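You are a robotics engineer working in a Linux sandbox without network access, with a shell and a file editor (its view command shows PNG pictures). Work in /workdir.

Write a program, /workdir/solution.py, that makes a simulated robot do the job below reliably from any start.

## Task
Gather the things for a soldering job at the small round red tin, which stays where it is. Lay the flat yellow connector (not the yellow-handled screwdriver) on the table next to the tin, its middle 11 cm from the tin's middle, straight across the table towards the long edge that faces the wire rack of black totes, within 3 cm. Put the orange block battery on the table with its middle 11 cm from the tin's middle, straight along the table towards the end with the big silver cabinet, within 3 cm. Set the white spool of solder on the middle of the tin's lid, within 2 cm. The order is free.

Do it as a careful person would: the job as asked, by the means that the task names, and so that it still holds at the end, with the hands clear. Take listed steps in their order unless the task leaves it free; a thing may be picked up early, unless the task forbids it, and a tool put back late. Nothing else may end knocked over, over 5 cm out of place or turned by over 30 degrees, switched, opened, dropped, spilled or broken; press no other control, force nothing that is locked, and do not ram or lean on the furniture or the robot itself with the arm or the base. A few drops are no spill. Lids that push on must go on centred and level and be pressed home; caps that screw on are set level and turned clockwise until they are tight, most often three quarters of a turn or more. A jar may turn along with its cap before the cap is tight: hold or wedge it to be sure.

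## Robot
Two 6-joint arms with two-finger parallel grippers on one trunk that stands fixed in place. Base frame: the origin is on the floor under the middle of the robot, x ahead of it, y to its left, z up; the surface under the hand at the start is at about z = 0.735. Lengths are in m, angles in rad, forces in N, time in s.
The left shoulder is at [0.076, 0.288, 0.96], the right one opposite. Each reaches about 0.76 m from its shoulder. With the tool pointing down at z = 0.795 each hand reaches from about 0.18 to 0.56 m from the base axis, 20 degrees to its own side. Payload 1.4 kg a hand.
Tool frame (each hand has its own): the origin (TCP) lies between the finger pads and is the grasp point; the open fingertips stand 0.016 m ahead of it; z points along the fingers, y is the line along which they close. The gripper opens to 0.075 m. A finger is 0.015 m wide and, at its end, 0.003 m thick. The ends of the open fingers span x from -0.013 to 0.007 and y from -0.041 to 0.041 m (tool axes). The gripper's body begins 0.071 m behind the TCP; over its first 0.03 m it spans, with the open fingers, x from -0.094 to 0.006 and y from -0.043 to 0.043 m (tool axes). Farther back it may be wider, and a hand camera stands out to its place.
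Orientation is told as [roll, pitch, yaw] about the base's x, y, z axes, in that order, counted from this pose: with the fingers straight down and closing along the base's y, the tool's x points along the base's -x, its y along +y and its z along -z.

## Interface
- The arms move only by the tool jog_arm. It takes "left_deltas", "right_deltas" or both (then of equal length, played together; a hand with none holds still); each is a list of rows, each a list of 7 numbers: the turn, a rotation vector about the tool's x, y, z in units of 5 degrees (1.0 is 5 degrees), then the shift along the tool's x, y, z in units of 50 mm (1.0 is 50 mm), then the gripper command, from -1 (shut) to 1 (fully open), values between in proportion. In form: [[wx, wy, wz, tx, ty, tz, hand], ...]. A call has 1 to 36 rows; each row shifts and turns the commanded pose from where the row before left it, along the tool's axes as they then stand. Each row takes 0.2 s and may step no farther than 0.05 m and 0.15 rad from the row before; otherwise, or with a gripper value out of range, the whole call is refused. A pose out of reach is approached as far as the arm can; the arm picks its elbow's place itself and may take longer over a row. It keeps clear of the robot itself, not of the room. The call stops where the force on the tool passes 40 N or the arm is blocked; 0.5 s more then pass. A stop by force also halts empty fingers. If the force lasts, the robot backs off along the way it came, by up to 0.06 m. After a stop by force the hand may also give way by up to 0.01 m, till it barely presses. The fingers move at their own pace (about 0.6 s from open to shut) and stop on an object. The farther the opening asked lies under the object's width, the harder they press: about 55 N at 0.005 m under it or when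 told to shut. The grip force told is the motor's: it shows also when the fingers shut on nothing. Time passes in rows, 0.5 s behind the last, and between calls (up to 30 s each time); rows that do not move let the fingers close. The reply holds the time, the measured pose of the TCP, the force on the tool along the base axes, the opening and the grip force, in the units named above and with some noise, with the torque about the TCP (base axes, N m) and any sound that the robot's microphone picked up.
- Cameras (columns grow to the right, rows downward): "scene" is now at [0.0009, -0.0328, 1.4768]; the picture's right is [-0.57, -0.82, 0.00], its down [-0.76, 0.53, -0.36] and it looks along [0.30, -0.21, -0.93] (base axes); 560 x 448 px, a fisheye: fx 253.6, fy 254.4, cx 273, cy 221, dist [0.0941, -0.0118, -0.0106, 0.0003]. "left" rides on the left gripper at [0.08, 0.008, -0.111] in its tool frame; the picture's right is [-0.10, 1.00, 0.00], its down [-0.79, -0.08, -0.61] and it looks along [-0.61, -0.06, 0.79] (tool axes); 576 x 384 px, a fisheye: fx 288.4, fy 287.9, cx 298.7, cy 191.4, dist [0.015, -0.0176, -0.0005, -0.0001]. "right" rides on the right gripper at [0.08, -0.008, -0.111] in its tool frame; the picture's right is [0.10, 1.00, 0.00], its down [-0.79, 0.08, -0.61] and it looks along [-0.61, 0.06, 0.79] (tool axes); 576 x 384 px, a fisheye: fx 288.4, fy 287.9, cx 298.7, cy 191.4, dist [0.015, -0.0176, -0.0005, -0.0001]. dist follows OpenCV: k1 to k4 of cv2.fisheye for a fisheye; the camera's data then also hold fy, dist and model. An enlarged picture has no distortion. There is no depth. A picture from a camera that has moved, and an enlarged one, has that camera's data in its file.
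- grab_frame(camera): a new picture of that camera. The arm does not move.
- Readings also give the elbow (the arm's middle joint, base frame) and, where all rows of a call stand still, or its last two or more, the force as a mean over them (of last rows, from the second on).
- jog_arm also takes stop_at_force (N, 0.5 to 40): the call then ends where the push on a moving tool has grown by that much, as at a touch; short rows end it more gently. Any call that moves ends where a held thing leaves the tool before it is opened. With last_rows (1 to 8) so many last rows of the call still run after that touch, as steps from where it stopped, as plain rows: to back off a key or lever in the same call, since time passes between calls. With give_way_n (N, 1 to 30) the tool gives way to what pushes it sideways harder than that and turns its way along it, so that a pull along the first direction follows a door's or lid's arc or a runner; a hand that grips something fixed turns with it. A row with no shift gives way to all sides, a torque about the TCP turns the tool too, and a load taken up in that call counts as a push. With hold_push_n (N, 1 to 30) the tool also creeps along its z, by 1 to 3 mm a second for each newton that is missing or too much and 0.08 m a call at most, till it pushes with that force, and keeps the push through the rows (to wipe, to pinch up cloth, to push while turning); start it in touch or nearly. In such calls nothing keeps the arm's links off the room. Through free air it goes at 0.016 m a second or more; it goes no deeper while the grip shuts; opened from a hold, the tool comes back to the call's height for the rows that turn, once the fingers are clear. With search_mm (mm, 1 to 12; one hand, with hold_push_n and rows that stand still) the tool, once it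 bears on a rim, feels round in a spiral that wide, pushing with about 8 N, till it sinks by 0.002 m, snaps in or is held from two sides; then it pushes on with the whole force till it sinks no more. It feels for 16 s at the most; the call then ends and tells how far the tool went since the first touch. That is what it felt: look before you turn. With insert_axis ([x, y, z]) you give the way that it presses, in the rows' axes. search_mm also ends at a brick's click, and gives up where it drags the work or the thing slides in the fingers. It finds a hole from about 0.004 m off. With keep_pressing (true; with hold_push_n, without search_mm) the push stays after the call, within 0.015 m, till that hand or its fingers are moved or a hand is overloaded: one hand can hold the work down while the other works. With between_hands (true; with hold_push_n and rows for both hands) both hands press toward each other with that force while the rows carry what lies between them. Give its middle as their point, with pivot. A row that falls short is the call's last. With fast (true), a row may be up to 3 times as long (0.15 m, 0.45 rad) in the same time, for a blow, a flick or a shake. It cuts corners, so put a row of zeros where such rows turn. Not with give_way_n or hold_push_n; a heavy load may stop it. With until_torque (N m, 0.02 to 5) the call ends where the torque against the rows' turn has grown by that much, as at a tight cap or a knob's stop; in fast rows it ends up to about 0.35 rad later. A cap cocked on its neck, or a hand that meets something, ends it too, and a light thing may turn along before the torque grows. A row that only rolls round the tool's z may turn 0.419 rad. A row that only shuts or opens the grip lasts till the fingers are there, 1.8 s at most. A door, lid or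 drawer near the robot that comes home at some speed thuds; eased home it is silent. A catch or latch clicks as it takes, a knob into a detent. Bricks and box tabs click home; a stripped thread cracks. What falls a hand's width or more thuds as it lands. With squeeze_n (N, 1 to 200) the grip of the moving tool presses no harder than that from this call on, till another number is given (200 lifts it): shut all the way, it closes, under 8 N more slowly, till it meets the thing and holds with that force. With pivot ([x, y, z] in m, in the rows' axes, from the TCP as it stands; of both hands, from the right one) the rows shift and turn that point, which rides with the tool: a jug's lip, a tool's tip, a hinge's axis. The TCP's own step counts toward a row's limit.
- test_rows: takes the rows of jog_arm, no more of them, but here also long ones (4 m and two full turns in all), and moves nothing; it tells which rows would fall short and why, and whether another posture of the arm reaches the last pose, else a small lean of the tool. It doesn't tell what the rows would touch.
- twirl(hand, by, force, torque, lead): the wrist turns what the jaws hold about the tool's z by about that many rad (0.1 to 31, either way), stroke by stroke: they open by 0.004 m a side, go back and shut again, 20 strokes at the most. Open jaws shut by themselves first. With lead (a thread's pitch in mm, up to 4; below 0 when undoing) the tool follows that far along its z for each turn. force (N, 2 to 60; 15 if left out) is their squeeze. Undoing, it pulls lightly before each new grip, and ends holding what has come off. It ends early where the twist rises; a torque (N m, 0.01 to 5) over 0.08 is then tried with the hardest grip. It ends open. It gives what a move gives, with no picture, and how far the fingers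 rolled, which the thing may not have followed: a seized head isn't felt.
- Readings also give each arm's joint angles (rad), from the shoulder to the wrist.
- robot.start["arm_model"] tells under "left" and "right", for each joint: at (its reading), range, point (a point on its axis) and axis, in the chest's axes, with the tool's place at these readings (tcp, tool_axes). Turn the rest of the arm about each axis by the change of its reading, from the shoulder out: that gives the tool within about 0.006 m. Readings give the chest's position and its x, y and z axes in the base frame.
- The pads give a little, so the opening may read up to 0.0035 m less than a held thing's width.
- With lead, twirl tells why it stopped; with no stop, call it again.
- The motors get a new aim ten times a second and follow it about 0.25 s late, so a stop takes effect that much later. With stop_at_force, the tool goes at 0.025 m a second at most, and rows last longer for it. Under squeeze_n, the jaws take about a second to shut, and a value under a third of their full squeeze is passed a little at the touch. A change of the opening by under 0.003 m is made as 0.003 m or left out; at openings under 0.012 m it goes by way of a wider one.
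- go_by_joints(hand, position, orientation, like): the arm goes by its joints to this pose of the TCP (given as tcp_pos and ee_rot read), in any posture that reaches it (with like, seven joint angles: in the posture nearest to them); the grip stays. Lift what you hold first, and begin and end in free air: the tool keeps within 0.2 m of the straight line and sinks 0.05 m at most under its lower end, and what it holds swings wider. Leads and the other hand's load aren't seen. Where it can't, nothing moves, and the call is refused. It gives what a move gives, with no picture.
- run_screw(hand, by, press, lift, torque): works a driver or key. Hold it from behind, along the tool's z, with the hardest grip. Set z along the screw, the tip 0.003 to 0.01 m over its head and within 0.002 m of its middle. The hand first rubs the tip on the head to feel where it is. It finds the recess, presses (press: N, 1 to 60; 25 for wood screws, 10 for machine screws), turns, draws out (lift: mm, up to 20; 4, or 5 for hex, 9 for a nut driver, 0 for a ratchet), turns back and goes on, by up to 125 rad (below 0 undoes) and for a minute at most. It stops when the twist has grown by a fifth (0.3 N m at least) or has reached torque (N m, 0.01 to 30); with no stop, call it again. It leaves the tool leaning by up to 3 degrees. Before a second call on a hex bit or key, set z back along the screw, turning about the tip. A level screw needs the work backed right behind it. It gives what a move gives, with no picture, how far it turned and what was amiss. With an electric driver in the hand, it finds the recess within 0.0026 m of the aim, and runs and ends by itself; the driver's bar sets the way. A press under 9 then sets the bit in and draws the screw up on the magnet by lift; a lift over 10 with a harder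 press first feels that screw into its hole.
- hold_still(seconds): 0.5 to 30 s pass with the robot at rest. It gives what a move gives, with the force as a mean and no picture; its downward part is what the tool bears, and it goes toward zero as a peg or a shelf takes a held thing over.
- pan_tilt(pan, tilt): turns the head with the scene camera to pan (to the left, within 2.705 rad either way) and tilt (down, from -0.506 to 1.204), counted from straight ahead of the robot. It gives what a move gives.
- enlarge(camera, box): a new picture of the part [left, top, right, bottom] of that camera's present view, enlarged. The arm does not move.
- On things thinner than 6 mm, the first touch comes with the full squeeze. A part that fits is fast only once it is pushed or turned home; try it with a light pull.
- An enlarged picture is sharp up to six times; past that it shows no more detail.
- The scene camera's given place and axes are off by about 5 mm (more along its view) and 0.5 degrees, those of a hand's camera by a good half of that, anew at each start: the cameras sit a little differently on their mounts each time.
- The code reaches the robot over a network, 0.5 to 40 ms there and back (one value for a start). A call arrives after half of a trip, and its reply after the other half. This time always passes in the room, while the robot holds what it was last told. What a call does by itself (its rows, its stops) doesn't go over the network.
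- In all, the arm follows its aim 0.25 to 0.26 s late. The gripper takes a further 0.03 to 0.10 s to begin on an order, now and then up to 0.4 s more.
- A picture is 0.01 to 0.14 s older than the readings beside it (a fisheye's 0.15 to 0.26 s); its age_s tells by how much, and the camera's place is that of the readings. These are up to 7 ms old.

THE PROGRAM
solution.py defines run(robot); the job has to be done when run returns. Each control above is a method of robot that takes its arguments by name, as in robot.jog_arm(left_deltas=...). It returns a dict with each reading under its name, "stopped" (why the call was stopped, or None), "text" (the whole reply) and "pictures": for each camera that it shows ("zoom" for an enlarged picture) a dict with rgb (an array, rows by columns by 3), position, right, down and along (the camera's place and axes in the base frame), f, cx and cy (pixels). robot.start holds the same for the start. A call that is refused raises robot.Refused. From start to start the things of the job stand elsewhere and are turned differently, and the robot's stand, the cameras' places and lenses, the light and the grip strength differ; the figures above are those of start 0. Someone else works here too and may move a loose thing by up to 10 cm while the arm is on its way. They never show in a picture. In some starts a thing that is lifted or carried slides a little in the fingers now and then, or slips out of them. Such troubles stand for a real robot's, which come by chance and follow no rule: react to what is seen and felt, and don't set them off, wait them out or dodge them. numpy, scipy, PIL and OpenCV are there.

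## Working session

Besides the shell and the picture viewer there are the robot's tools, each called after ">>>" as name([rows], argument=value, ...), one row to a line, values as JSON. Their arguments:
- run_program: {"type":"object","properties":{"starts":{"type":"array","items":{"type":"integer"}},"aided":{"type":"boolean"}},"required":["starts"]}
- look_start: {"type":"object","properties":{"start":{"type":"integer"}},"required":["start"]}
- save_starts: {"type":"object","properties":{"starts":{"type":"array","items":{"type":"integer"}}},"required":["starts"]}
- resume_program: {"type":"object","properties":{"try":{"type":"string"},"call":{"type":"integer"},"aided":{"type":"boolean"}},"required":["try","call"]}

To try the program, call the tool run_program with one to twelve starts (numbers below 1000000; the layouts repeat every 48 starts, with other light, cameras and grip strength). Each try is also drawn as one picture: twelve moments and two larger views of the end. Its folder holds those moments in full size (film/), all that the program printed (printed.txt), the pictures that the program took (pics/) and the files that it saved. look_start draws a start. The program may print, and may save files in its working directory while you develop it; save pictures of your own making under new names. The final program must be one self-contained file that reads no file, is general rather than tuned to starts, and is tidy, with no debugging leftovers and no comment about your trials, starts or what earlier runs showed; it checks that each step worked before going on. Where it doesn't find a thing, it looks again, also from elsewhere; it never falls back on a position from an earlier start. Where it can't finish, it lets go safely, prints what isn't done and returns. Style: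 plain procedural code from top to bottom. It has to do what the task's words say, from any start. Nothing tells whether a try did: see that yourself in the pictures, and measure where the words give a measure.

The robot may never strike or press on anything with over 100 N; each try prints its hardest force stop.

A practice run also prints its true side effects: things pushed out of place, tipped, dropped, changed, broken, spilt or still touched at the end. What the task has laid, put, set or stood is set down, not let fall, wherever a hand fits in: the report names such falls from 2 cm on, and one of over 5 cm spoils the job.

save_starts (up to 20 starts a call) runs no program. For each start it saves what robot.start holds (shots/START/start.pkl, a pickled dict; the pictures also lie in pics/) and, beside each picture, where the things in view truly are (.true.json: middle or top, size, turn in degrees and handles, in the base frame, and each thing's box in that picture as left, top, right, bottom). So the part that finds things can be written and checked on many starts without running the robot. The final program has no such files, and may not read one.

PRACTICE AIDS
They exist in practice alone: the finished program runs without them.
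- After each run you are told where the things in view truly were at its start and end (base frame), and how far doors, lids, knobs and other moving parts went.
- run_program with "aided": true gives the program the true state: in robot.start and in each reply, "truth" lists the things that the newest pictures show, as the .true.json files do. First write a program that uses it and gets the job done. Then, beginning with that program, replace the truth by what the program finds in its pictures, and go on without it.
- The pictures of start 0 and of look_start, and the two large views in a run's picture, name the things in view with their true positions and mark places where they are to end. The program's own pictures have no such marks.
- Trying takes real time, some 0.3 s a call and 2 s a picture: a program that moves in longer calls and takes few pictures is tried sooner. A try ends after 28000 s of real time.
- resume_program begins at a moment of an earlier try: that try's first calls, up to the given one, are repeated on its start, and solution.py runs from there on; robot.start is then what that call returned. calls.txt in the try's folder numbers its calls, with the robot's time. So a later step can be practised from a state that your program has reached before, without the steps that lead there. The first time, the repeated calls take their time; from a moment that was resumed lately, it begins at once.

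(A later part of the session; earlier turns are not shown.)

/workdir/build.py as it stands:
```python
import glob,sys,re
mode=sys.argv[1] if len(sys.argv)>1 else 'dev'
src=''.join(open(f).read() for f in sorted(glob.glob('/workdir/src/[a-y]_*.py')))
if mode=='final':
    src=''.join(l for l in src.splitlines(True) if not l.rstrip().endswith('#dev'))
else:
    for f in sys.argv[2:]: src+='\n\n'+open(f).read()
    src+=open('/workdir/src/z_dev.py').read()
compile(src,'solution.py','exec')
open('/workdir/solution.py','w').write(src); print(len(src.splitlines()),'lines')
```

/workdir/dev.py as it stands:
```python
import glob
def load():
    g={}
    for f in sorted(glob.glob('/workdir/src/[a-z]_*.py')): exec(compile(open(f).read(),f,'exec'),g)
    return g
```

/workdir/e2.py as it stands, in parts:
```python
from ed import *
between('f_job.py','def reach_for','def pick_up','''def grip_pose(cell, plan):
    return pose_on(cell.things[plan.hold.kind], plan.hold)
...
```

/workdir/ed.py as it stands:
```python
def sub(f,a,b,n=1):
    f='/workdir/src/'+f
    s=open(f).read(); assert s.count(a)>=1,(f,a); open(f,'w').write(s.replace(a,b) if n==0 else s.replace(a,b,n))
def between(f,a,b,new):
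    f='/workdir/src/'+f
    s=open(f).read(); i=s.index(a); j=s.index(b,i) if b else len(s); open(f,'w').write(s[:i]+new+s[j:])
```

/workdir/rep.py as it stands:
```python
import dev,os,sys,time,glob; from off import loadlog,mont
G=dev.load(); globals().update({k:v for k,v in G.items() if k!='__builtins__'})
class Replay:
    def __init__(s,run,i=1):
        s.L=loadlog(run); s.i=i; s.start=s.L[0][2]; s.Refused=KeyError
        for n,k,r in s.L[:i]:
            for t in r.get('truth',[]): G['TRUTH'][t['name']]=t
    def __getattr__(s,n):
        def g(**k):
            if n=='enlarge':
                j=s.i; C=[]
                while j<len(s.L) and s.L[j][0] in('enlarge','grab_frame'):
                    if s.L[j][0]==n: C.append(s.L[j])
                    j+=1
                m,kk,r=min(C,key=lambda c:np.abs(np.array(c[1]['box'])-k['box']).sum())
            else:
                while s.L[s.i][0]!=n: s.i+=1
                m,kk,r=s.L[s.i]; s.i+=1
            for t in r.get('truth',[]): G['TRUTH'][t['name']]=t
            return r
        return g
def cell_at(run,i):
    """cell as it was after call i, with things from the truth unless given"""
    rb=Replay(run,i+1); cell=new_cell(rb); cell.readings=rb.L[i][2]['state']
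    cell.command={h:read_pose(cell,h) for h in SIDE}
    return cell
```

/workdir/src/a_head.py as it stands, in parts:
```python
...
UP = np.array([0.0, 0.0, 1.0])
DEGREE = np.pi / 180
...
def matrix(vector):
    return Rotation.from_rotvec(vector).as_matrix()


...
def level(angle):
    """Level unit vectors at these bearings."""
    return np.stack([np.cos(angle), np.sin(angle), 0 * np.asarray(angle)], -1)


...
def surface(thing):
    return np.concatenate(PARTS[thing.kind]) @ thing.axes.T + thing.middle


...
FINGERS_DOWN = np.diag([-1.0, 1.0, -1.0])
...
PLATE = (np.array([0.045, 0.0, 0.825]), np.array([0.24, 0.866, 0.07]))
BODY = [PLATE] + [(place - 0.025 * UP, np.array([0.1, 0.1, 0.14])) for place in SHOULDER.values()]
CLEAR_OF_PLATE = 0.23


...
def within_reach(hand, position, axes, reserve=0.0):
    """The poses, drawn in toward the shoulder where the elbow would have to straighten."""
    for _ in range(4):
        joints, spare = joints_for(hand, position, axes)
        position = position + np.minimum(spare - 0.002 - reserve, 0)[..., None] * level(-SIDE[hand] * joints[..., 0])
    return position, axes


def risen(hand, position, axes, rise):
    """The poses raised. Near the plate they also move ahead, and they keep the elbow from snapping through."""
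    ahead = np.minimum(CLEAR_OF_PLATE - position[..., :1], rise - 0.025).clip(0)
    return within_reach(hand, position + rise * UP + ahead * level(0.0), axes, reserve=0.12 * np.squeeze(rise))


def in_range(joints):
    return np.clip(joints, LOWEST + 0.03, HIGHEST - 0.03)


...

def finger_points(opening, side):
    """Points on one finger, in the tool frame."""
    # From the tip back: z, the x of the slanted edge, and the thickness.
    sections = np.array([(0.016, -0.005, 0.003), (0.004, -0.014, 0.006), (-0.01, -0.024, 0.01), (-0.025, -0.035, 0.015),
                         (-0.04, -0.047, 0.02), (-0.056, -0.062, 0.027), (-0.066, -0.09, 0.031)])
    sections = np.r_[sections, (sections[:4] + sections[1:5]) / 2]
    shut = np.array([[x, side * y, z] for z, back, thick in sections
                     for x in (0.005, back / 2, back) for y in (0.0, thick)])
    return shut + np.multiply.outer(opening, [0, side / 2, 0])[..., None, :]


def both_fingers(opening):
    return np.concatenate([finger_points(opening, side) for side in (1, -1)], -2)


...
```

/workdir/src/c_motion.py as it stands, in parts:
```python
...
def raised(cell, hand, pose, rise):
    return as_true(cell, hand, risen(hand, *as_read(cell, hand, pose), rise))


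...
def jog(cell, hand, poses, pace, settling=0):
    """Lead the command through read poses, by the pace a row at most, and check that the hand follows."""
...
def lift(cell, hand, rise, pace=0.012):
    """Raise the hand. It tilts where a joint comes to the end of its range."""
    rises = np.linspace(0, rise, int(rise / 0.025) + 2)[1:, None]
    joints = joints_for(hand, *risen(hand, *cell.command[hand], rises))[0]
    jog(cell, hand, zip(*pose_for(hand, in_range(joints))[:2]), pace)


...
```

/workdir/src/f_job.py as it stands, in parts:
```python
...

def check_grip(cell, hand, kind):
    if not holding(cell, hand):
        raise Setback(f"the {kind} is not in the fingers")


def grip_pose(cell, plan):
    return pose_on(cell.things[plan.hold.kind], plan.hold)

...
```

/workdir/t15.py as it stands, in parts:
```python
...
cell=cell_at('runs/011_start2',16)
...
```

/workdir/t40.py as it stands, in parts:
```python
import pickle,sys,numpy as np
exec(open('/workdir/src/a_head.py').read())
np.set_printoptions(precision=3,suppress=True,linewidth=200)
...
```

```bash
cd /workdir; F='warp\|  off \|  hold \|find scene.* \(1.0\|0.9[0-9]*\)$'; grep -v "$F" runs/051_start278/notes.txt | awk '/^\[11[0-9]\] plan/{on=1} /^\[16[0-9]\]/{on=0} on' | cut -c1-220 | tail -52; for d in runs/04[5789]* runs/051*; do python - $d <<'E'
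import re,sys,numpy as np
try: L=open(sys.argv[1]+'/notes.txt').read()
except: sys.exit()
P=np.array([m.split() for m in re.findall(r'find scene tin \[(.*?)\]',L)],float)
if len(P)>2 and np.abs(P[1:]-P[1]).max()>1.5: print(sys.argv[1],np.round(np.abs(P[1:]-P[1]).max(1),1))
E
done
```

```text
[111] plan battery left cost 1.1 (place 0.1) [299.4 413.7 767.8] head -55 tilt 3 bank 0 pad [0. 0. 2.] open 45 gaps [32.8 21.4 90.3] spare 259 -> [409.4 259.3 767.8] head -50 tilt 3 bank 0
[115]   saw battery (0.98, 'colour', array([ 0.9, 12. ,  9.6, -0.5,  3.7,  0.6, -0.1, -1.2, -3.4]))
[116]   saw tin (0.96, 'colour', array([ 4.5, 16.3,  3.6, -1.6,  3.5,  1.8,  0. ,  0. ,  0. ]))
[116]   both 0.96 [ 3.1 12.2  5.1 -0.5  3.9  3.4  2.   0.8 -1. ]
[116]   error [ 3.1 12.2  5.1] [-0.5  3.9  3.4]
[116] plan battery left cost 1.2 (place 0.1) [301.7 414.3 768. ] head -56 tilt 0 bank 0 pad [0. 0. 2.] open 45 gaps [29.3 18.1 91. ] spare 280 -> [409.7 259.  768. ] head -50 tilt 0 bank 0
[116]    ease [-1.1 16.  71.8] [-1.5  2.5  5.2] lead [-0.2 -1.2 -2. ] [-1.5 -0.7 -0.1] 
[117]    ease [1.2 0.  1. ] [-0.5  0.  -0.2] lead [-1.9 -1.3 -2.9] [-0.6  0.5  1.4] 
[119]   saw battery (1.0, 'whole', array([-0.7,  1.8,  2.4, -0.6,  0. , -0.1,  0.3, -0.6,  0.8]))
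[120]   saw tin (1.0, 'colour', array([-0.6,  2. , -2.4, -1. , -0.4,  0. ,  0. ,  0. ,  0. ]))
[120]   both 1.0 [ 0.3  0.5 -0.5  0.1  0.3 -0.   0.3  0.2  0.5]
[120]   error [ 3.4 12.7  4.6] [-0.4  4.1  3.4]
[121]    ease [ 1.   0.2 35.4] [-0.4  0.3 -0.7] lead [-1.7 -1.2 -2.8] [0.  0.7 2.3] 
[122]    ease [-0.3 -0.1 -0.8] [ 0.3 -0.2 -0.4] lead [-1.8 -1.2 -1.6] [-0.7  0.6  1.7] 
[124]   saw battery (1.0, 'whole', array([ 0.1,  0.1,  1.4, -0.4,  0. , -0. ,  0.1, -0. ,  0.1]))
[125]   saw tin (0.69, 'colour', array([ 0.4, -0.5,  0.1, -0.3,  0. ,  0.1,  0. ,  0. ,  0. ]))
[125]   saw tin (0.69, 'colour', array([ 0.4, -0.5,  0.1, -0.3,  0. ,  0.1,  0. ,  0. ,  0. ]))
[125]   both 0.7 [ 0.2  0.   1.4 -0.1  0.2  0.  -0.   0.2  0.1]
[125]   error [ 3.6 12.8  6. ] [-0.4  4.3  3.4]
[125]    ease [-0.1 -0.3 18.6] [ 0.1  0.1 -0.4] lead [-1.8 -1.2 -1.6] [-1.1  0.9  2.3] 
[126]    ease [ 0.3 -0.3  1.4] [ 0.1  0.1 -0.4] lead [-2.2 -1.  -2.9] [-1.3  0.1  1.9] 
[126]    ease [ 0.3 -0.3 13.4] [ 0.1  0.1 -0.4] lead [-2.2 -1.  -2.9] [-1.3  0.1  1.9] 
[127]    ease [0.2 0.3 0.8] [-0.  -0.3 -0.2] lead [-2.5 -1.4 -3.7] [ 0.9 -0.4  3.5] 
[127]   lowered [0.2 0.3 0.8] height 17.000000000000014 spare 281.4693727739263 [ 0.9 -0.4  3.5]
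[128]   grip 0.016 52.1
[131]   held at [296.4 408.4 791.2] yaw 125   0.93
[131]   placing 0.12 [411.1 260.5 769.2] head -50 tilt 0 bank -1
[133]   unseen tin hidden
[135]   held at [410.7 255.8 847.4] yaw 130   0.85
[135]   placing 0.1 [411.6 259.7 771.3] head -50 tilt -3 bank -1
[135]    ease [-2.   0.5 48.1] [-3.  -2.3  0.1] lead [ 1.5  0.3 -0.2] [-4.4  1.9 -0.3] 
[136]    ease [ 0.5 -0.3  1.6] [-0.1  0.1  0.2] lead [ 1.   0.5 -2.1] [-2.   0.7  0.8] 
[136]    ease [ 0.5 -0.3 23.6] [-0.1  0.1  0.2] lead [ 1.   0.5 -2.1] [-2.   0.7  0.8] 
[137]    ease [ 2.6 -1.   1.4] [-0.1 -0.3  0.2] lead [-1.7  1.5 -3.6] [-0.4  0.1  1.3] 
[138]    down [414.4 259.1 788.9] lead [-1.9  1.2 -3.8] [ 0.3 -0.5  1.6]
[139]    down [414.6 259.  786.6] lead [-2.1  1.3 -3.5] [0.1 0.9 1.6]
[140]    down [414.8 259.  785.4] lead [-2.3  1.3 -4.3] [0.4 0.2 2.1]
[141]    down [414.  259.1 782.7] lead [-1.5  1.2 -3.6] [-0.5 -0.2  1.4]
[142]    down [414.  258.8 779.9] lead [-1.5  1.5 -2.8] [-2.9  1.   2.1]
[143]    down [413.7 259.2 778.1] lead [-1.2  1.1 -3. ] [-0.3  0.8  1.5]
[144]    down [414.4 259.2 776.8] lead [-1.9  1.1 -3.7] [-1.3 -0.5  1.7]
[145]    down [414.9 258.7 774.3] lead [-2.4  1.6 -3.2] [0.  0.6 2.1]
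[146]    down [415.  259.1 772.7] lead [-2.5  1.2 -3.6] [-1.3  0.6  1.5]
[147]    down [415.4 259.  771.2] lead [-2.9  1.3 -4.1] [0.6 0.5 1. ]
[148]    down [414.2 259.  768.9] lead [-1.7  1.3 -3.8] [-0.4  0.   0.8]
[149]    down [415.  258.9 767.1] lead [-2.5  1.4 -4. ] [-0.1  0.7  2.8]
[150]    down [415.  258.9 767. ] lead [-2.5  1.4 -5.9] [-0.7  1.   3.2]
[151]    down [415.  258.6 766.7] lead [-2.5  1.7 -7.6] [-2.9  0.8  4.3]
[152]    down [414.8 259.4 766.6] lead [-2.3  0.9 -9.5] [-3.   1.5  6.5]
[153]    down [414.8 258.9 766.4] lead [ -2.3   1.4 -11.3] [-2.6  1.2  6.1]
[154]   touch [ 3.1 -0.6 -4.2]
runs/051_start278 [0.  0.  6.1]
```

```bash
cd /workdir; cat lg.py; python lg.py 051_start278 left 126 133 2>&1 | cut -c1-200; python lg.py 051_start278 left 153 163 2>&1 | cut -c1-200; ls runs/051_start278/pics | sed -n '60,90p' | tr '\n' ' '
```

```text
import pickle,numpy as np,sys
np.set_printoptions(precision=3,suppress=True,linewidth=200)
run,hand,a,b=sys.argv[1],sys.argv[2],int(sys.argv[3]),int(sys.argv[4])
L=pickle.load(open(f'runs/{run}/log.pkl','rb'))
for i in range(a,b+1):
    n,k,r=L[i]
    if hand+'_tcp_pos' not in r: continue
    kk=' '.join(f"{a}={len(b) if a.endswith('deltas') else np.round(b,3) if isinstance(b,list) else b}" for a,b in k.items() if a!='like')
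    print(i,n,kk[:90],'|',r['t'],r[hand+'_tcp_pos'],r[hand+'_ee_rot'],r[hand+'_joint angles'],r[hand+'_force'],r[hand+'_grip_width'],(r.get('stopped') or '')[:50])
126 jog_arm left_deltas=6 | 204.6 [0.2985, 0.4023, 0.7628] [0.072, -0.038, -1.033] [-0.253, 0.326, 0.0, 2.442, 0.295, 1.555, -1.283] [0.9, -0.4, 3.5] 0.0448 
127 jog_arm left_deltas=1 | 205.5 [0.2942, 0.4005, 0.7625] [0.054, -0.032, -1.029] [-0.25, 0.326, 0.0, 2.442, 0.312, 1.555, -1.278] [-1.1, 0.3, 4.6] 0.016 
128 jog_arm left_deltas=4 | 206.8 [0.2919, 0.4004, 0.7954] [0.045, -0.029, -1.026] [-0.251, 0.209, 0.0, 2.407, 0.473, 1.555, -1.276] [0.2, 0.2, -4.4] 0.016 
129 hold_still seconds=0.5 | 207.9 [0.2922, 0.4003, 0.7954] [0.045, -0.029, -1.026] [-0.251, 0.209, 0.0, 2.407, 0.473, 1.555, -1.276] [0.9, 0.5, -3.5] 0.016 
131 jog_arm left_deltas=24 | 213.5 [0.4058, 0.2475, 0.8532] [0.049, -0.05, -0.941] [0.234, 0.449, 0.0, 1.78, 0.841, 1.574, -0.705] [-5.7, 1.6, -1.7] 0.016 
132 hold_still seconds=0.5 | 214.6 [0.406, 0.2475, 0.8534] [0.049, -0.05, -0.941] [0.234, 0.449, 0.0, 1.78, 0.841, 1.574, -0.705] [-3.3, 1.4, -1.4] 0.016 
133 hold_still seconds=0.5 | 215.6 [0.406, 0.2475, 0.8534] [0.049, -0.05, -0.941] [0.234, 0.449, 0.0, 1.78, 0.841, 1.576, -0.705] [-4.4, 1.9, -0.3] 0.016 
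153 jog_arm left_deltas=2 | 233.8 [0.4111, 0.2464, 0.7611] [0.054, 0.012, -0.935] [0.253, 0.693, 0.0, 1.817, 0.607, 1.621, -0.684] [-2.0, 0.7, 3.0] 0.016 
154 jog_arm left_deltas=1 | 234.7 [0.4114, 0.2466, 0.7596] [0.056, 0.012, -0.935] [0.253, 0.696, 0.0, 1.819, 0.6, 1.621, -0.684] [-0.6, 0.3, 0.9] 0.0452 
155 jog_arm left_deltas=8 | 236.9 [0.4067, 0.2476, 0.8309] [0.04, 0.033, -0.937] [0.255, 0.553, 0.0, 1.733, 0.855, 1.623, -0.684] [-1.2, 1.0, -2.3] 0.0452 
156 jog_arm left_deltas=13 | 240.0 [0.4224, 0.2453, 1.1282] [0.331, -0.3, -0.974] [0.255, 0.253, 0.0, 0.956, 1.492, 1.632, -0.682] [4.0, -1.7, 2.6] 0.0752 
157 jog_arm left_deltas=36 | 247.8 [0.5213, 0.2394, 1.3874] [3.128, -1.265, 3.023] [0.129, -0.042, 0.0, 1.297, 0.012, 1.567, -0.003] [-2.1, -0.6, -3.6] 0.0752 
158 jog_arm left_deltas=4 | 249.1 [0.5245, 0.298, 1.3895] [3.133, -1.255, -3.137] [0.005, -0.045, 0.0, 1.3, 0.0, 1.571, -0.003] [3.9, -1.7, 5.9] 0.0752 
159 go_by_joints hand=left position=[0.522 0.3   1.392] orientation=[ 3.142 -1.25   3.142] | 249.8 [0.5247, 0.2979, 1.3893] [3.131, -1.255, -3.135] [0.005, -0.045, 0.0, 1.3, 0.0, 1.571, -0.003] [2.0, 
160 pan_tilt pan=0.1829069922321933 tilt=0.85 | 250.9 [0.5247, 0.298, 1.3893] [3.131, -1.255, -3.135] [0.005, -0.045, 0.0, 1.3, 0.0, 1.571, -0.003] [2.2, -0.5, 2.7] 0.0752 
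071_zoom.png 076_zoom.json 076_zoom.png 108_scene.json 108_scene.png 109_zoom.json 109_zoom.png 110_zoom.json 110_zoom.png 111_zoom.json 111_zoom.png 112_zoom.json 112_zoom.png 114_scene.json 114_scene.png 115_zoom.json 115_zoom.png 116_zoom.json 116_zoom.png 117_zoom.json 117_zoom.png 118_zoom.json 118_zoom.png 120_scene.json 120_scene.png 121_zoom.json 121_zoom.png 122_zoom.json 122_zoom.png 123_zoom.json 123_zoom.png 
```

```bash
cd /workdir; cat > t57.py <<'E'
import dev,glob,pickle,sys
G=dev.load(); globals().update({k:v for k,v in G.items() if k!='__builtins__'})
L=pickle.load(open('runs/051_start278/log.pkl','rb'))
r=L[129][2]; p=np.array(r['left_tcp_pos'])+[-.002,-.001,0.004]; R=Rotation.from_euler('xyz',r['left_ee_rot']).as_matrix()@FINGERS_DOWN
for row in L[131][1]['left_deltas']:
    p=p+R@np.array(row[3:6])*.05; R=R@matrix(np.array(row[:3])*5*DEGREE); print((p+[.0036,.0128,.006])*1000,end=' ')
E
python t57.py; echo; grep "  hold " runs/051_start278/notes.txt | grep "^\[13[15]\]"; ls runs/051_start278/film; grep -n "" runs/051_start278/calls.txt | sed -n '128,134p' | cut -c1-120
```

```text
[294.3 412.3 819. ] [294.  412.3 832. ] [293.1 412.1 843.3] [292.1 411.9 852.1] [291.3 411.7 857.7] [291.  411.7 859.6] [299.8 405.7 860.6] [308.7 399.8 861.6] [317.2 392.9 862.2] [325.5 386.2 862.9] [333.4 378.6 863.3] [341.1 371.2 863.6] [348.1 363.2 863.7] [355.  355.4 863.8] [361.2 347.2 863.7] [367.2 339.2 863.5] [377.5 323.2 862.9] [386.  307.9 862.1] [392.8 294.1 861.1] [397.9 282.  860.1] [401.7 272.2 859.2] [404.2 264.9 858.5] [405.6 260.5 858.1] [406.1 259.  857.9] 
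[131]   hold 0.93 [-0.1 -2.   0.4 -0.8 -0.2 -0.2]
[131]   hold 0.64 [-0.  -1.7  0.7 -0.2 -0.6 -0.2]
[131]   hold 0.51 [ 0.3 -1.7 -0.4 -0.2 -0.2 -0. ]
[131]   hold 0.78 [-1.  -2.1  1.9 -0.9  0.1 -0.1]
[135]   hold 0.85 [ 0.4  0.2  1.9 -0.7 -3.3 -0.4]
[135]   hold 0.71 [-1.   0.   3.5 -0.9 -1.7 -0.5]
[135]   hold 0.73 [-0.3  0.4  3.1 -0.  -2.8 -0.2]
00_0s.png
01_34s.png
02_41s.png
03_56s.png
04_94s.png
05_123s.png
06_151s.png
07_182s.png
08_216s.png
09_259s.png
10_292s.png
11_348s.png
128:128 206.8 s jog_arm
129:129 207.9 s hold_still
130:130 207.9 s enlarge
131:131 213.5 s jog_arm
132:132 214.6 s hold_still
133:133 215.6 s hold_still
134:134 215.6 s enlarge
```

```bash
cd /workdir; cat > solution.py <<'E'
def run(robot):
    r = robot.pan_tilt(pan=0.78, tilt=1.0)
    r = robot.grab_frame(camera="scene")
    print([(t['name'], t['centre'], t['yaw']) for t in r['truth'] if 'tin' in t['name']])
E
```

```text
(no output)
```

>>> resume_program(try="051_start278", call=131, aided=true)

```text
start 278: the program ran to its end; ended at 215 s after 2 calls; force stops 0; side effects: battery is still touched; picture: runs/052_start278/film.png
truly, at the start (base frame, m): thermocouple connector middle [0.477, 0.638, 0.746], turned -59.0 degrees; work table top [0.523, 0.382, 0.735], turned -45.0 degrees; block battery middle [0.294, 0.402, 0.759], turned -54.0 degrees; solder spool middle [0.223, 0.233, 0.75], turned -125.0 degrees; flux tin lid middle [0.325, 0.325, 0.788], turned -45.0 degrees; flux tin middle [0.325, 0.325, 0.763], turned -45.0 degrees; stepper motor middle [0.449, 0.513, 0.764], turned -35.0 degrees; power adapter middle [0.356, 0.571, 0.749], turned 105.0 degrees; usb plug middle [0.351, 0.649, 0.738], turned -35.0 degrees; data plug middle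 [0.17, 0.644, 0.739], turned -45.0 degrees; motor connector middle [0.558, 0.255, 0.745], turned -45.0 degrees; rubber grommet middle [0.038, 0.568, 0.738], turned -45.0 degrees; usb cable middle [0.061, 0.661, 0.737]
truly, at the end (base frame, m): thermocouple connector middle [0.403, 0.41, 0.746], turned -56.0 degrees; work table top [0.523, 0.382, 0.735], turned -45.0 degrees; block battery middle [0.402, 0.257, 0.85], turned -49.0 degrees; solder spool middle [0.223, 0.233, 0.75], turned -125.0 degrees; flux tin lid middle [0.331, 0.329, 0.788], turned -48.0 degrees; flux tin middle [0.331, 0.329, 0.763], turned -48.0 degrees; stepper motor middle [0.449, 0.513, 0.764], turned -35.0 degrees; screwdriver middle [0.701, 0.273, 0.747], turned -115.0 degrees; power adapter middle [0.356, 0.571, 0.749], turned 105.0 degrees; carton lid middle [0.796, 0.157, 0.77], turned to -0.0 degrees (shut 0.0, open 150.0); usb plug middle [0.351, 0.649, 0.738], turned -35.0 degrees; small carton middle [0.806, 0.167, 0.753], turned -45.0 degrees
truly, parts that move: carton lid turns from 0 (shut) to 150 (open) degrees: -0 at the start, -0 to -0 on the way, -0 at the end
[('flux tin lid', [0.331, 0.329, 0.788], -48.0), ('flux tin', [0.331, 0.329, 0.763], -48.0)]
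```

>>> resume_program(try="051_start278", call=129, aided=true)

```text
start 278: the program ran to its end; ended at 209 s after 2 calls; force stops 0; side effects: battery is still touched; picture: runs/053_start278/film.png
truly, at the start (base frame, m): thermocouple connector middle [0.477, 0.638, 0.746], turned -59.0 degrees; work table top [0.523, 0.382, 0.735], turned -45.0 degrees; block battery middle [0.294, 0.402, 0.759], turned -54.0 degrees; solder spool middle [0.223, 0.233, 0.75], turned -125.0 degrees; flux tin lid middle [0.325, 0.325, 0.788], turned -45.0 degrees; flux tin middle [0.325, 0.325, 0.763], turned -45.0 degrees; stepper motor middle [0.449, 0.513, 0.764], turned -35.0 degrees; power adapter middle [0.356, 0.571, 0.749], turned 105.0 degrees; usb plug middle [0.351, 0.649, 0.738], turned -35.0 degrees; data plug middle [0.17, 0.644, 0.739], turned -45.0 degrees; motor connector middle [0.558, 0.255, 0.745], turned -45.0 degrees; rubber grommet middle [0.038, 0.568, 0.738], turned -45.0 degrees; usb cable middle [0.061, 0.661, 0.737]
truly, at the end (base frame, m): thermocouple connector middle [0.403, 0.41, 0.746], turned -56.0 degrees; work table top [0.523, 0.382, 0.735], turned -45.0 degrees; block battery middle [0.287, 0.398, 0.791], turned -54.0 degrees; solder spool middle [0.223, 0.233, 0.75], turned -125.0 degrees; flux tin lid middle [0.331, 0.329, 0.788], turned -48.0 degrees; flux tin middle [0.331, 0.329, 0.763], turned -48.0 degrees; power adapter middle [0.356, 0.571, 0.749], turned 105.0 degrees; stepper motor middle [0.449, 0.513, 0.764], turned -35.0 degrees; usb plug middle [0.351, 0.649, 0.738], turned -35.0 degrees; data plug middle [0.17, 0.644, 0.739], turned -45.0 degrees; rubber grommet middle [0.038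, 0.568, 0.738], turned -45.0 degrees; motor connector middle [0.558, 0.255, 0.745], turned -45.0 degrees; usb cable middle [0.061, 0.661, 0.737]; screwdriver middle [0.701, 0.273, 0.747], turned -115.0 degrees
[('flux tin lid', [0.331, 0.329, 0.788], -48.0), ('flux tin', [0.331, 0.329, 0.763], -48.0)]
```

```bash
cd /workdir; cat > solution.py <<'E'
def run(robot):
    r = robot.grab_frame(camera="left")
    print([(t['name'], t['centre'], t['yaw']) for t in r['truth'] if 'tin' in t['name'] or 'batt' in t['name']])
    r = robot.pan_tilt(pan=0.85, tilt=1.0)
    r = robot.enlarge(camera="scene", box=[200, 130, 360, 290])
E
```

```text
(no output)
```

>>> resume_program(try="051_start278", call=126, aided=true)

```text
start 278: the program ran to its end; ended at 206 s after 3 calls; force stops 0; side effects: red tin/cap is still touched; picture: runs/054_start278/film.png
truly, at the start (base frame, m): thermocouple connector middle [0.477, 0.638, 0.746], turned -59.0 degrees; work table top [0.523, 0.382, 0.735], turned -45.0 degrees; block battery middle [0.294, 0.402, 0.759], turned -54.0 degrees; solder spool middle [0.223, 0.233, 0.75], turned -125.0 degrees; flux tin lid middle [0.325, 0.325, 0.788], turned -45.0 degrees; flux tin middle [0.325, 0.325, 0.763], turned -45.0 degrees; stepper motor middle [0.449, 0.513, 0.764], turned -35.0 degrees; power adapter middle [0.356, 0.571, 0.749], turned 105.0 degrees; usb plug middle [0.351, 0.649, 0.738], turned -35.0 degrees; data plug middle [0.17, 0.644, 0.739], turned -45.0 degrees; motor connector middle [0.558, 0.255, 0.745], turned -45.0 degrees; rubber grommet middle [0.038, 0.568, 0.738], turned -45.0 degrees; usb cable middle [0.061, 0.661, 0.737]
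truly, at the end (base frame, m): thermocouple connector middle [0.403, 0.41, 0.746], turned -56.0 degrees; work table top [0.523, 0.382, 0.735], turned -45.0 degrees; block battery middle [0.294, 0.402, 0.759], turned -54.0 degrees; solder spool middle [0.223, 0.233, 0.75], turned -125.0 degrees; flux tin lid middle [0.325, 0.325, 0.788], turned -45.0 degrees; flux tin middle [0.325, 0.325, 0.763], turned -45.0 degrees; power adapter middle [0.356, 0.571, 0.749], turned 105.0 degrees; stepper motor middle [0.449, 0.513, 0.764], turned -35.0 degrees; data plug middle [0.17, 0.644, 0.739], turned -45.0 degrees; motor connector middle [0.558, 0.255, 0.745], turned -45.0 degrees; usb cable middle [0.061, 0.661, 0.737]; screwdriver middle [0.701, 0.273, 0.747], turned -115.0 degrees
[('block battery', [0.294, 0.402, 0.759], -54.0), ('flux tin lid', [0.325, 0.325, 0.788], -45.0), ('flux tin', [0.325, 0.325, 0.763], -45.0)]
```

```bash
cd /workdir; python build.py dev; ls runs/054_start278/pics | tail -6; python - <<'E'
import cv2,glob,numpy as np
f=sorted(glob.glob('/workdir/runs/054_start278/pics/*.png'))[-3:]
ims=[cv2.imread(x) for x in f]; ims=[cv2.resize(i,(int(i.shape[1]*700/i.shape[0]),700),interpolation=cv2.INTER_CUBIC) for i in ims]
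cv2.imwrite('/workdir/pics/a.jpg',np.clip(np.hstack([ims[0],ims[-1]])*1.5,0,255)); print(f)
E
```

```text
1775 lines
149_left.json
149_left.png
151_zoom.json
151_zoom.png
['/workdir/runs/054_start278/pics/149_left.png', '/workdir/runs/054_start278/pics/151_zoom.png'][ WARN:0@0.082] global loadsave.cpp:1063 imwrite_ Unsupported depth image for selected encoder is fallbacked to CV_8U.
```

View /workdir/pics/a.jpg

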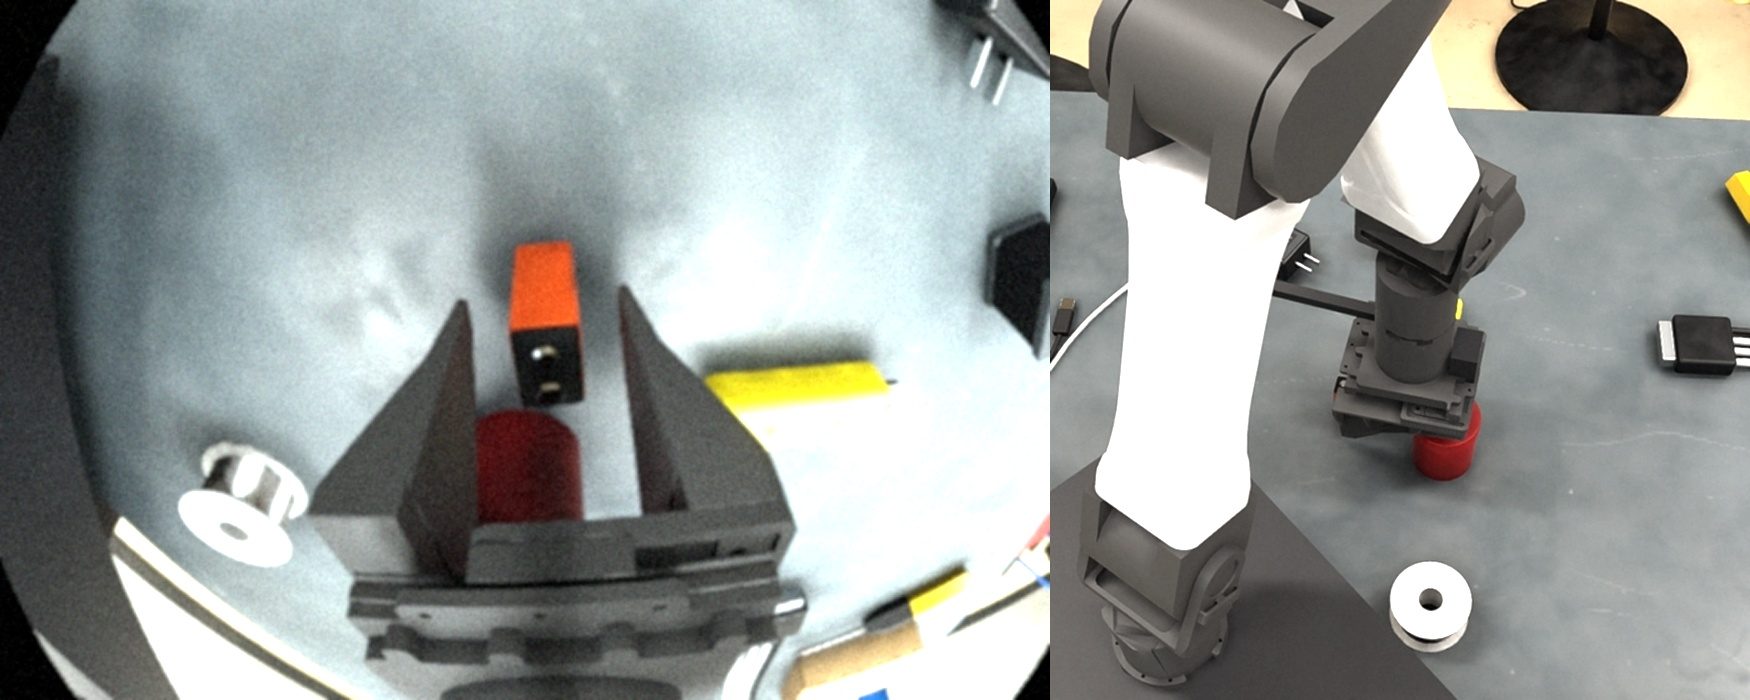

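```bash
cd /workdir; cp -r src src_before_plate2; python - <<'E'
from ed import *
between('a_head.py','def finger_points(opening, side):','def both_fingers','''def finger_points(opening, side):
    """Points on one finger, in the tool frame. It is a wedge, with a slanted back."""
    # At the tip and at the root: z, the x of the back, and the thickness.
    tip, root = np.array([(0.016, -0.007, 0.003), (-0.066, -0.094, 0.031)])
    sections = tip + np.linspace(0, 1, 11)[:, None] ** 1.2 * (root - tip)
    shut = np.array([[x, side * y, z] for z, back, thick in sections
                     for x in (0.005, back / 2, back) for y in (0.0, thick)])
    return shut + np.multiply.outer(opening, [0, side / 2, 0])[..., None, :]


''')
sub('a_head.py','''CLEAR_OF_PLATE = 0.23
''','''PLATE_FRONT = PLATE[0][0] + PLATE[1][0] / 2
''')
between('a_head.py','def risen(','def in_range','''def risen(hand, position, axes, rise):
    """The poses raised. Near the plate they also move ahead, and they keep the elbow from snapping through."""
    clear = position[..., :1] - PLATE_FRONT
    ahead = np.minimum(0.065 - clear, rise - (clear - 0.01).clip(0, 0.025)).clip(0)
    return within_reach(hand, position + rise * UP + ahead * level(0.0), axes, reserve=0.12 * np.squeeze(rise))


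''')
sub('f_job.py','''    check_grip(cell, hand, kind)
    lift(cell, hand, 0.04)
''','''    check_grip(cell, hand, kind)
    under_plate = PLATE_FRONT + 0.01 - surface(cell.things[kind])[:, 0].min()
    if under_plate > 0:
        position, axes = cell.command[hand]
        jog(cell, hand, [(position + 0.015 * UP + ahead * level(0.0), axes) for ahead in (0, under_plate)], 0.008)
    lift(cell, hand, 0.04)
''')
E
python build.py dev; grep -v '   ease\|warp\|  off \|  hold \|saw tin\|both\|find scene.* \(1.0\|0.9[0-9]*\)$\|   down' runs/051_start260/notes.txt | tail -22 | cut -c1-170; grep -v '   ease\|warp\|  off \|  hold \|saw tin\|both\|   down\|find scene [tbc]' runs/051_start242/notes.txt | awk '/plan spool/{on=1} on' | cut -c1-170; ls runs/*start{6,54,102,150,198,246}/cell.pkl 2>/dev/null
```

```text
1779 lines
[156]   touch [  2.2  -2.1 -10.2]
[166] find scene battery [ 406.8 -214.2  759. ] yaw -38  0.86
[179] plan spool right cost 2.8 (place 1.1) [ 183.9 -234.7  756.6] head 0 tilt -27 bank 0 pad [ 0.  0. -2.] open 75 gaps [83.7 98.1 42.1] spare 256 -> [ 402.6 -104.3  815
[182]   saw spool (1.0, 'colour', array([-1.9, -3.5, -4.1, -0.4, -0.5,  0.3,  1.1,  2. ,  0.1]))
[183]   error [-1.9 -3.5 -4.1] [-0.4 -0.5  0.3]
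[183] plan spool right cost 3.0 (place 1.2) [ 184.9 -232.7  756.6] head -0 tilt -27 bank 0 pad [ 0.  0. -2.] open 75 gaps [82.2 96.2 42.1] spare 251 -> [ 402.3 -104.1  81
[187]   saw spool (0.0, 'edges', array([ 0.4,  4.7, -2. ,  0.4, -0.2, -0.3, -0.1, -1. , -0.1]))
[187]   unseen spool in sight
[189]   saw spool (0.0, 'edges', array([ 0.1,  4.5, -1.5,  0.4, -0.1, -0.3, -0. , -0.9,  0.1]))
[189]   unseen spool in sight
[189] SETBACK the spool is not where it was
[209] find scene spool None 0.58
[227] find scene spool None 0.58
[242] find scene spool None 0.58
[258] find left spool None 0.58
[276] find left spool None 0.58
[283] find right spool [ 151.4 -281.9  750.5] yaw 4  0.86
[299] plan spool None
[299] plan spool None
[299] plan spool None
[299] plan spool None
[299] STOPPED there is no safe way to move the spool
[172] plan spool right cost 2.7 (place 1.2) [188.7 -63.2 756.6] head -0 tilt -27 bank 0 pad [ 0.  0. -2.] open 75 gaps [74.  90.4 42.1] spare 171 -> [416.    2.5 815.6] h
[176]   saw spool (0.92, 'colour', array([  4.9,   7.9, -10.5,   1.2,  -1.3,  -0.5,  -0.5,  -1.4,   0.2]))
[177]   error [  4.6   4.8 -10. ] [ 0.8 -2.1 -3.9]
[177] plan spool right cost 4.7 (place 1.4) [187.4 -66.  756.4] head -0 tilt -18 bank 0 pad [ 0.  0. -2.] open 75 gaps [88.6 95.8 59.9] spare 191 -> [415.4   3.6 815.4] h
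[180]   saw spool (0.99, 'colour', array([ 1.3,  0.4, -0.3, -0. ,  0.1,  0. ,  0.2,  0.3,  0.1]))
[181]   error [  5.2   4.5 -10.3] [ 0.9 -2.1 -4.2]
[185]   saw spool (0.0, 'edges', array([-4.9,  0.7, -0.7,  0. ,  0.4, -0.1,  1. , -0.1,  0.4]))
[185]   unseen spool in sight
[187]   saw spool (0.0, 'edges', array([-5.2,  1.3, -0.8,  0.1,  0.4, -0.1,  1.1, -0.3,  0.1]))
[187]   unseen spool in sight
[187] SETBACK the spool is not where it was
[195] find scene spool [ 181.3 -140.8  750.5] yaw -1  1.0
[210] plan spool right cost 4.5 (place 1.4) [ 180.9 -140.8  756.6] head 0 tilt -27 bank 0 pad [ 0.  0. -2.] open 75 gaps [102.3 118.7  42.1] spare 223 -> [416.1   2.5 815
[214]   saw spool (0.99, 'colour', array([  6.8,   7.7, -10.7,   0.9,  -1.5,  -0.5,  -1.3,  -1.1,   0.1]))
[215]   error [  6.8   7.7 -10.7] [ 0.9 -1.5 -0.5]
[215] plan spool None
[215] SETBACK there is no room to grip the spool
[223] find scene spool [ 181.1 -140.9  750.5] yaw 0  1.0
[238] plan spool left cost 5.3 (place 1.1) [ 179.4 -140.9  759.4] head -0 tilt -18 bank 0 pad [0. 0. 1.] open 75 gaps [118.5 123.7  62.9] spare 36 -> [415.3   0.9 818.4] 
[242]   saw spool (0.99, 'colour', array([ 10.8,   4.4, -11.3,   0.9,  -0.6,  -0.3,  -2. ,  -0.8,   0.6]))
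[243]   error [ 10.8   4.4 -11.3] [ 0.9 -0.6 -0.3]
[243] plan spool None
[243] SETBACK there is no room to grip the spool
[251] find scene spool [ 181.2 -140.9  750.5] yaw 3  1.0
[266] plan spool right cost 6.7 (place 1.2) [ 182.1 -140.9  756.5] head 0 tilt -36 bank 0 pad [ 0.  0. -2.] open 75 gaps [ 93.4 116.3  23.7] spare 195 -> [416.8   1.5 815
[270]   saw spool (0.99, 'colour', array([  5.7,   7.2, -11.6,   0.7,  -1.9,  -0.5,  -0.7,  -1.5,  -0.4]))
[271]   error [  5.7   7.2 -11.6] [ 0.7 -1.9 -0.5]
[271] plan spool right cost 16.1 (place 1.4) [ 178.9 -142.4  756.4] head -0 tilt -18 bank 0 pad [ 0.  0. -2.] open 75 gaps [117.8 124.8  59.9] spare 253 -> [415.5   3.6 8
[274]   saw spool (0.87, 'colour', array([ 1.3, -0.4,  0.8, -0. , -0. ,  0. , -0.3,  0.1, -0.2]))
[275]   error [  7.    6.8 -10.8] [ 0.7 -1.9 -0.5]
[278]   saw spool (0.8, 'edges', array([-0.6,  0.8, -0.7, -0.4,  0.1,  0.2,  0.2,  0.6, -0.3]))
[278]   saw spool (0.82, 'edges', array([-0.4,  0.3, -0.6, -0.3,  0. ,  0. ,  0.5,  0.1, -0.1]))
[279]   error [  6.8   5.1 -10.9] [-0.3 -2.7 -4.1]
[284]   saw spool (0.24, 'edges', array([-1.7, -0.4, -1.3, -0. ,  0.1, -0. ,  0.3,  0.1,  0. ]))
[284]   saw spool
[284]   unseen spool hidden
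[286]   lowered [-1.2  0.   0.5] height 4.631474358968601 spare 248.5291414075092 [ 0.3 -1.1  1.6]
[287]   grip 0.0565 58.9
[290]   held at [ 191.8 -141.6  780.9] yaw 2   0.4
[290]   placing 1.39 [414.9   4.7 815.9] head -63 tilt -18 bank 0
[294]   unseen tin hidden
[296]   held at [414.6   1.  854. ] yaw -60   0.75
[296]   placing 1.17 [416.4   4.3 812.7] head -62 tilt -21 bank -0
[311]   touch [1.9 2.3 4.7]
[320] find scene spool [418.2  -2.6 809.5] yaw -0  1.0
runs/012_start6/cell.pkl
runs/020_start54/cell.pkl
```

```bash
cd /workdir && ls && wc -l src/*.py solution.py && cat build.py && cat t32.py
```

```text
build.py
cal1.py
camerr.py
col.py
dev.py
e1.py
e2.py
ed.py
explib.py
farplan.py
grid.py
hv.py
kin.py
lg.py
nt.sh
nt2.sh
off.py
pics
plate_pts.pkl
raw.py
rep.py
res.py
runs
sg.py
shots
solution.py
src
src_before_far
src_before_plate2
st1.py
start0
sv.py
t1.py
t10.py
t11.py
t12.py
t13.py
t14.py
t15.py
t16.py
t17.py
t18.py
t19.py
t2.py
t20.py
t21.py
t22.py
t23.py
t24.py
t3.py
t30.py
t31.py
t32.py
t4.py
t40.py
t41.py
t42.py
t43.py
t44.py
t45.py
t5.py
t50.py
t51.py
t52.py
t53.py
t54.py
t55.py
t56.py
t57.py
t6.py
t7.py
t8.py
t9.py
tab.py
unused.py
vis0.py
x_data.py
x_drag.py
x_drag2.py
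x_look.py
x_plate.py
x_sing.py
x_sink.py
x_survey.py
   275 src/a_head.py
   298 src/b_vision.py
   177 src/c_motion.py
   289 src/d_survey.py
   230 src/e_plan.py
   375 src/f_job.py
   135 src/z_dev.py
  1779 solution.py
  3558 total
import glob,sys,re
mode=sys.argv[1] if len(sys.argv)>1 else 'dev'
src=''.join(open(f).read() for f in sorted(glob.glob('/workdir/src/[a-y]_*.py')))
if mode=='final':
    src=''.join(l for l in src.splitlines(True) if not l.rstrip().endswith('#dev'))
else:
    for f in sys.argv[2:]: src+='\n\n'+open(f).read()
    src+=open('/workdir/src/z_dev.py').read()
compile(src,'solution.py','exec')
open('/workdir/solution.py','w').write(src); print(len(src.splitlines()),'lines')
from rep import *
import sys,pickle,os
G['show']=G['show_heights']=lambda *a:None
def load(run):
    if os.path.exists(f'runs/{run}/cell.pkl'):
        return SimpleNamespace(**pickle.load(open(f'runs/{run}/cell.pkl','rb')))
    v,keep=pickle.load(open(f'runs/{run}/pair.pkl','rb')); cell=SimpleNamespace(**v); top,other,feet=keep['top'],keep['other'],keep['feet']
    heights=G['clutter_heights'](cell,feet,top,other)
    solid = (np.arange(0, TALLEST + 0.05, VOXEL) < heights[..., None] + VOXEL / 2) & (heights[..., None] > 0)
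    cell.clutter = SimpleNamespace(corner=feet[0, 0], tops=(feet + heights[..., None] * UP)[heights > 0], distance=ndimage.distance_transform_edt(~solid, VOXEL).astype(np.float32))
    pickle.dump(vars(cell),open(f'runs/{run}/cell.pkl','wb'))
    return cell
if __name__=='__main__':
  for run in sys.argv[1:]:
    cell=load(run)
    for err in ([0,0,0],[-.012,0,0],[-.008,0,-.008],[.008,0,0]):
        cell.error={h:(np.array(err,float),np.eye(3)) for h in SIDE}
        t=time.time(); best_plan(cell,cell.things['connector'],spot_for(cell,'connector'),SIDE); print(run[-3:],err,G['NOTES'][-1][19:160].split('->')[0],'%.0fs'%(time.time()-t))
```

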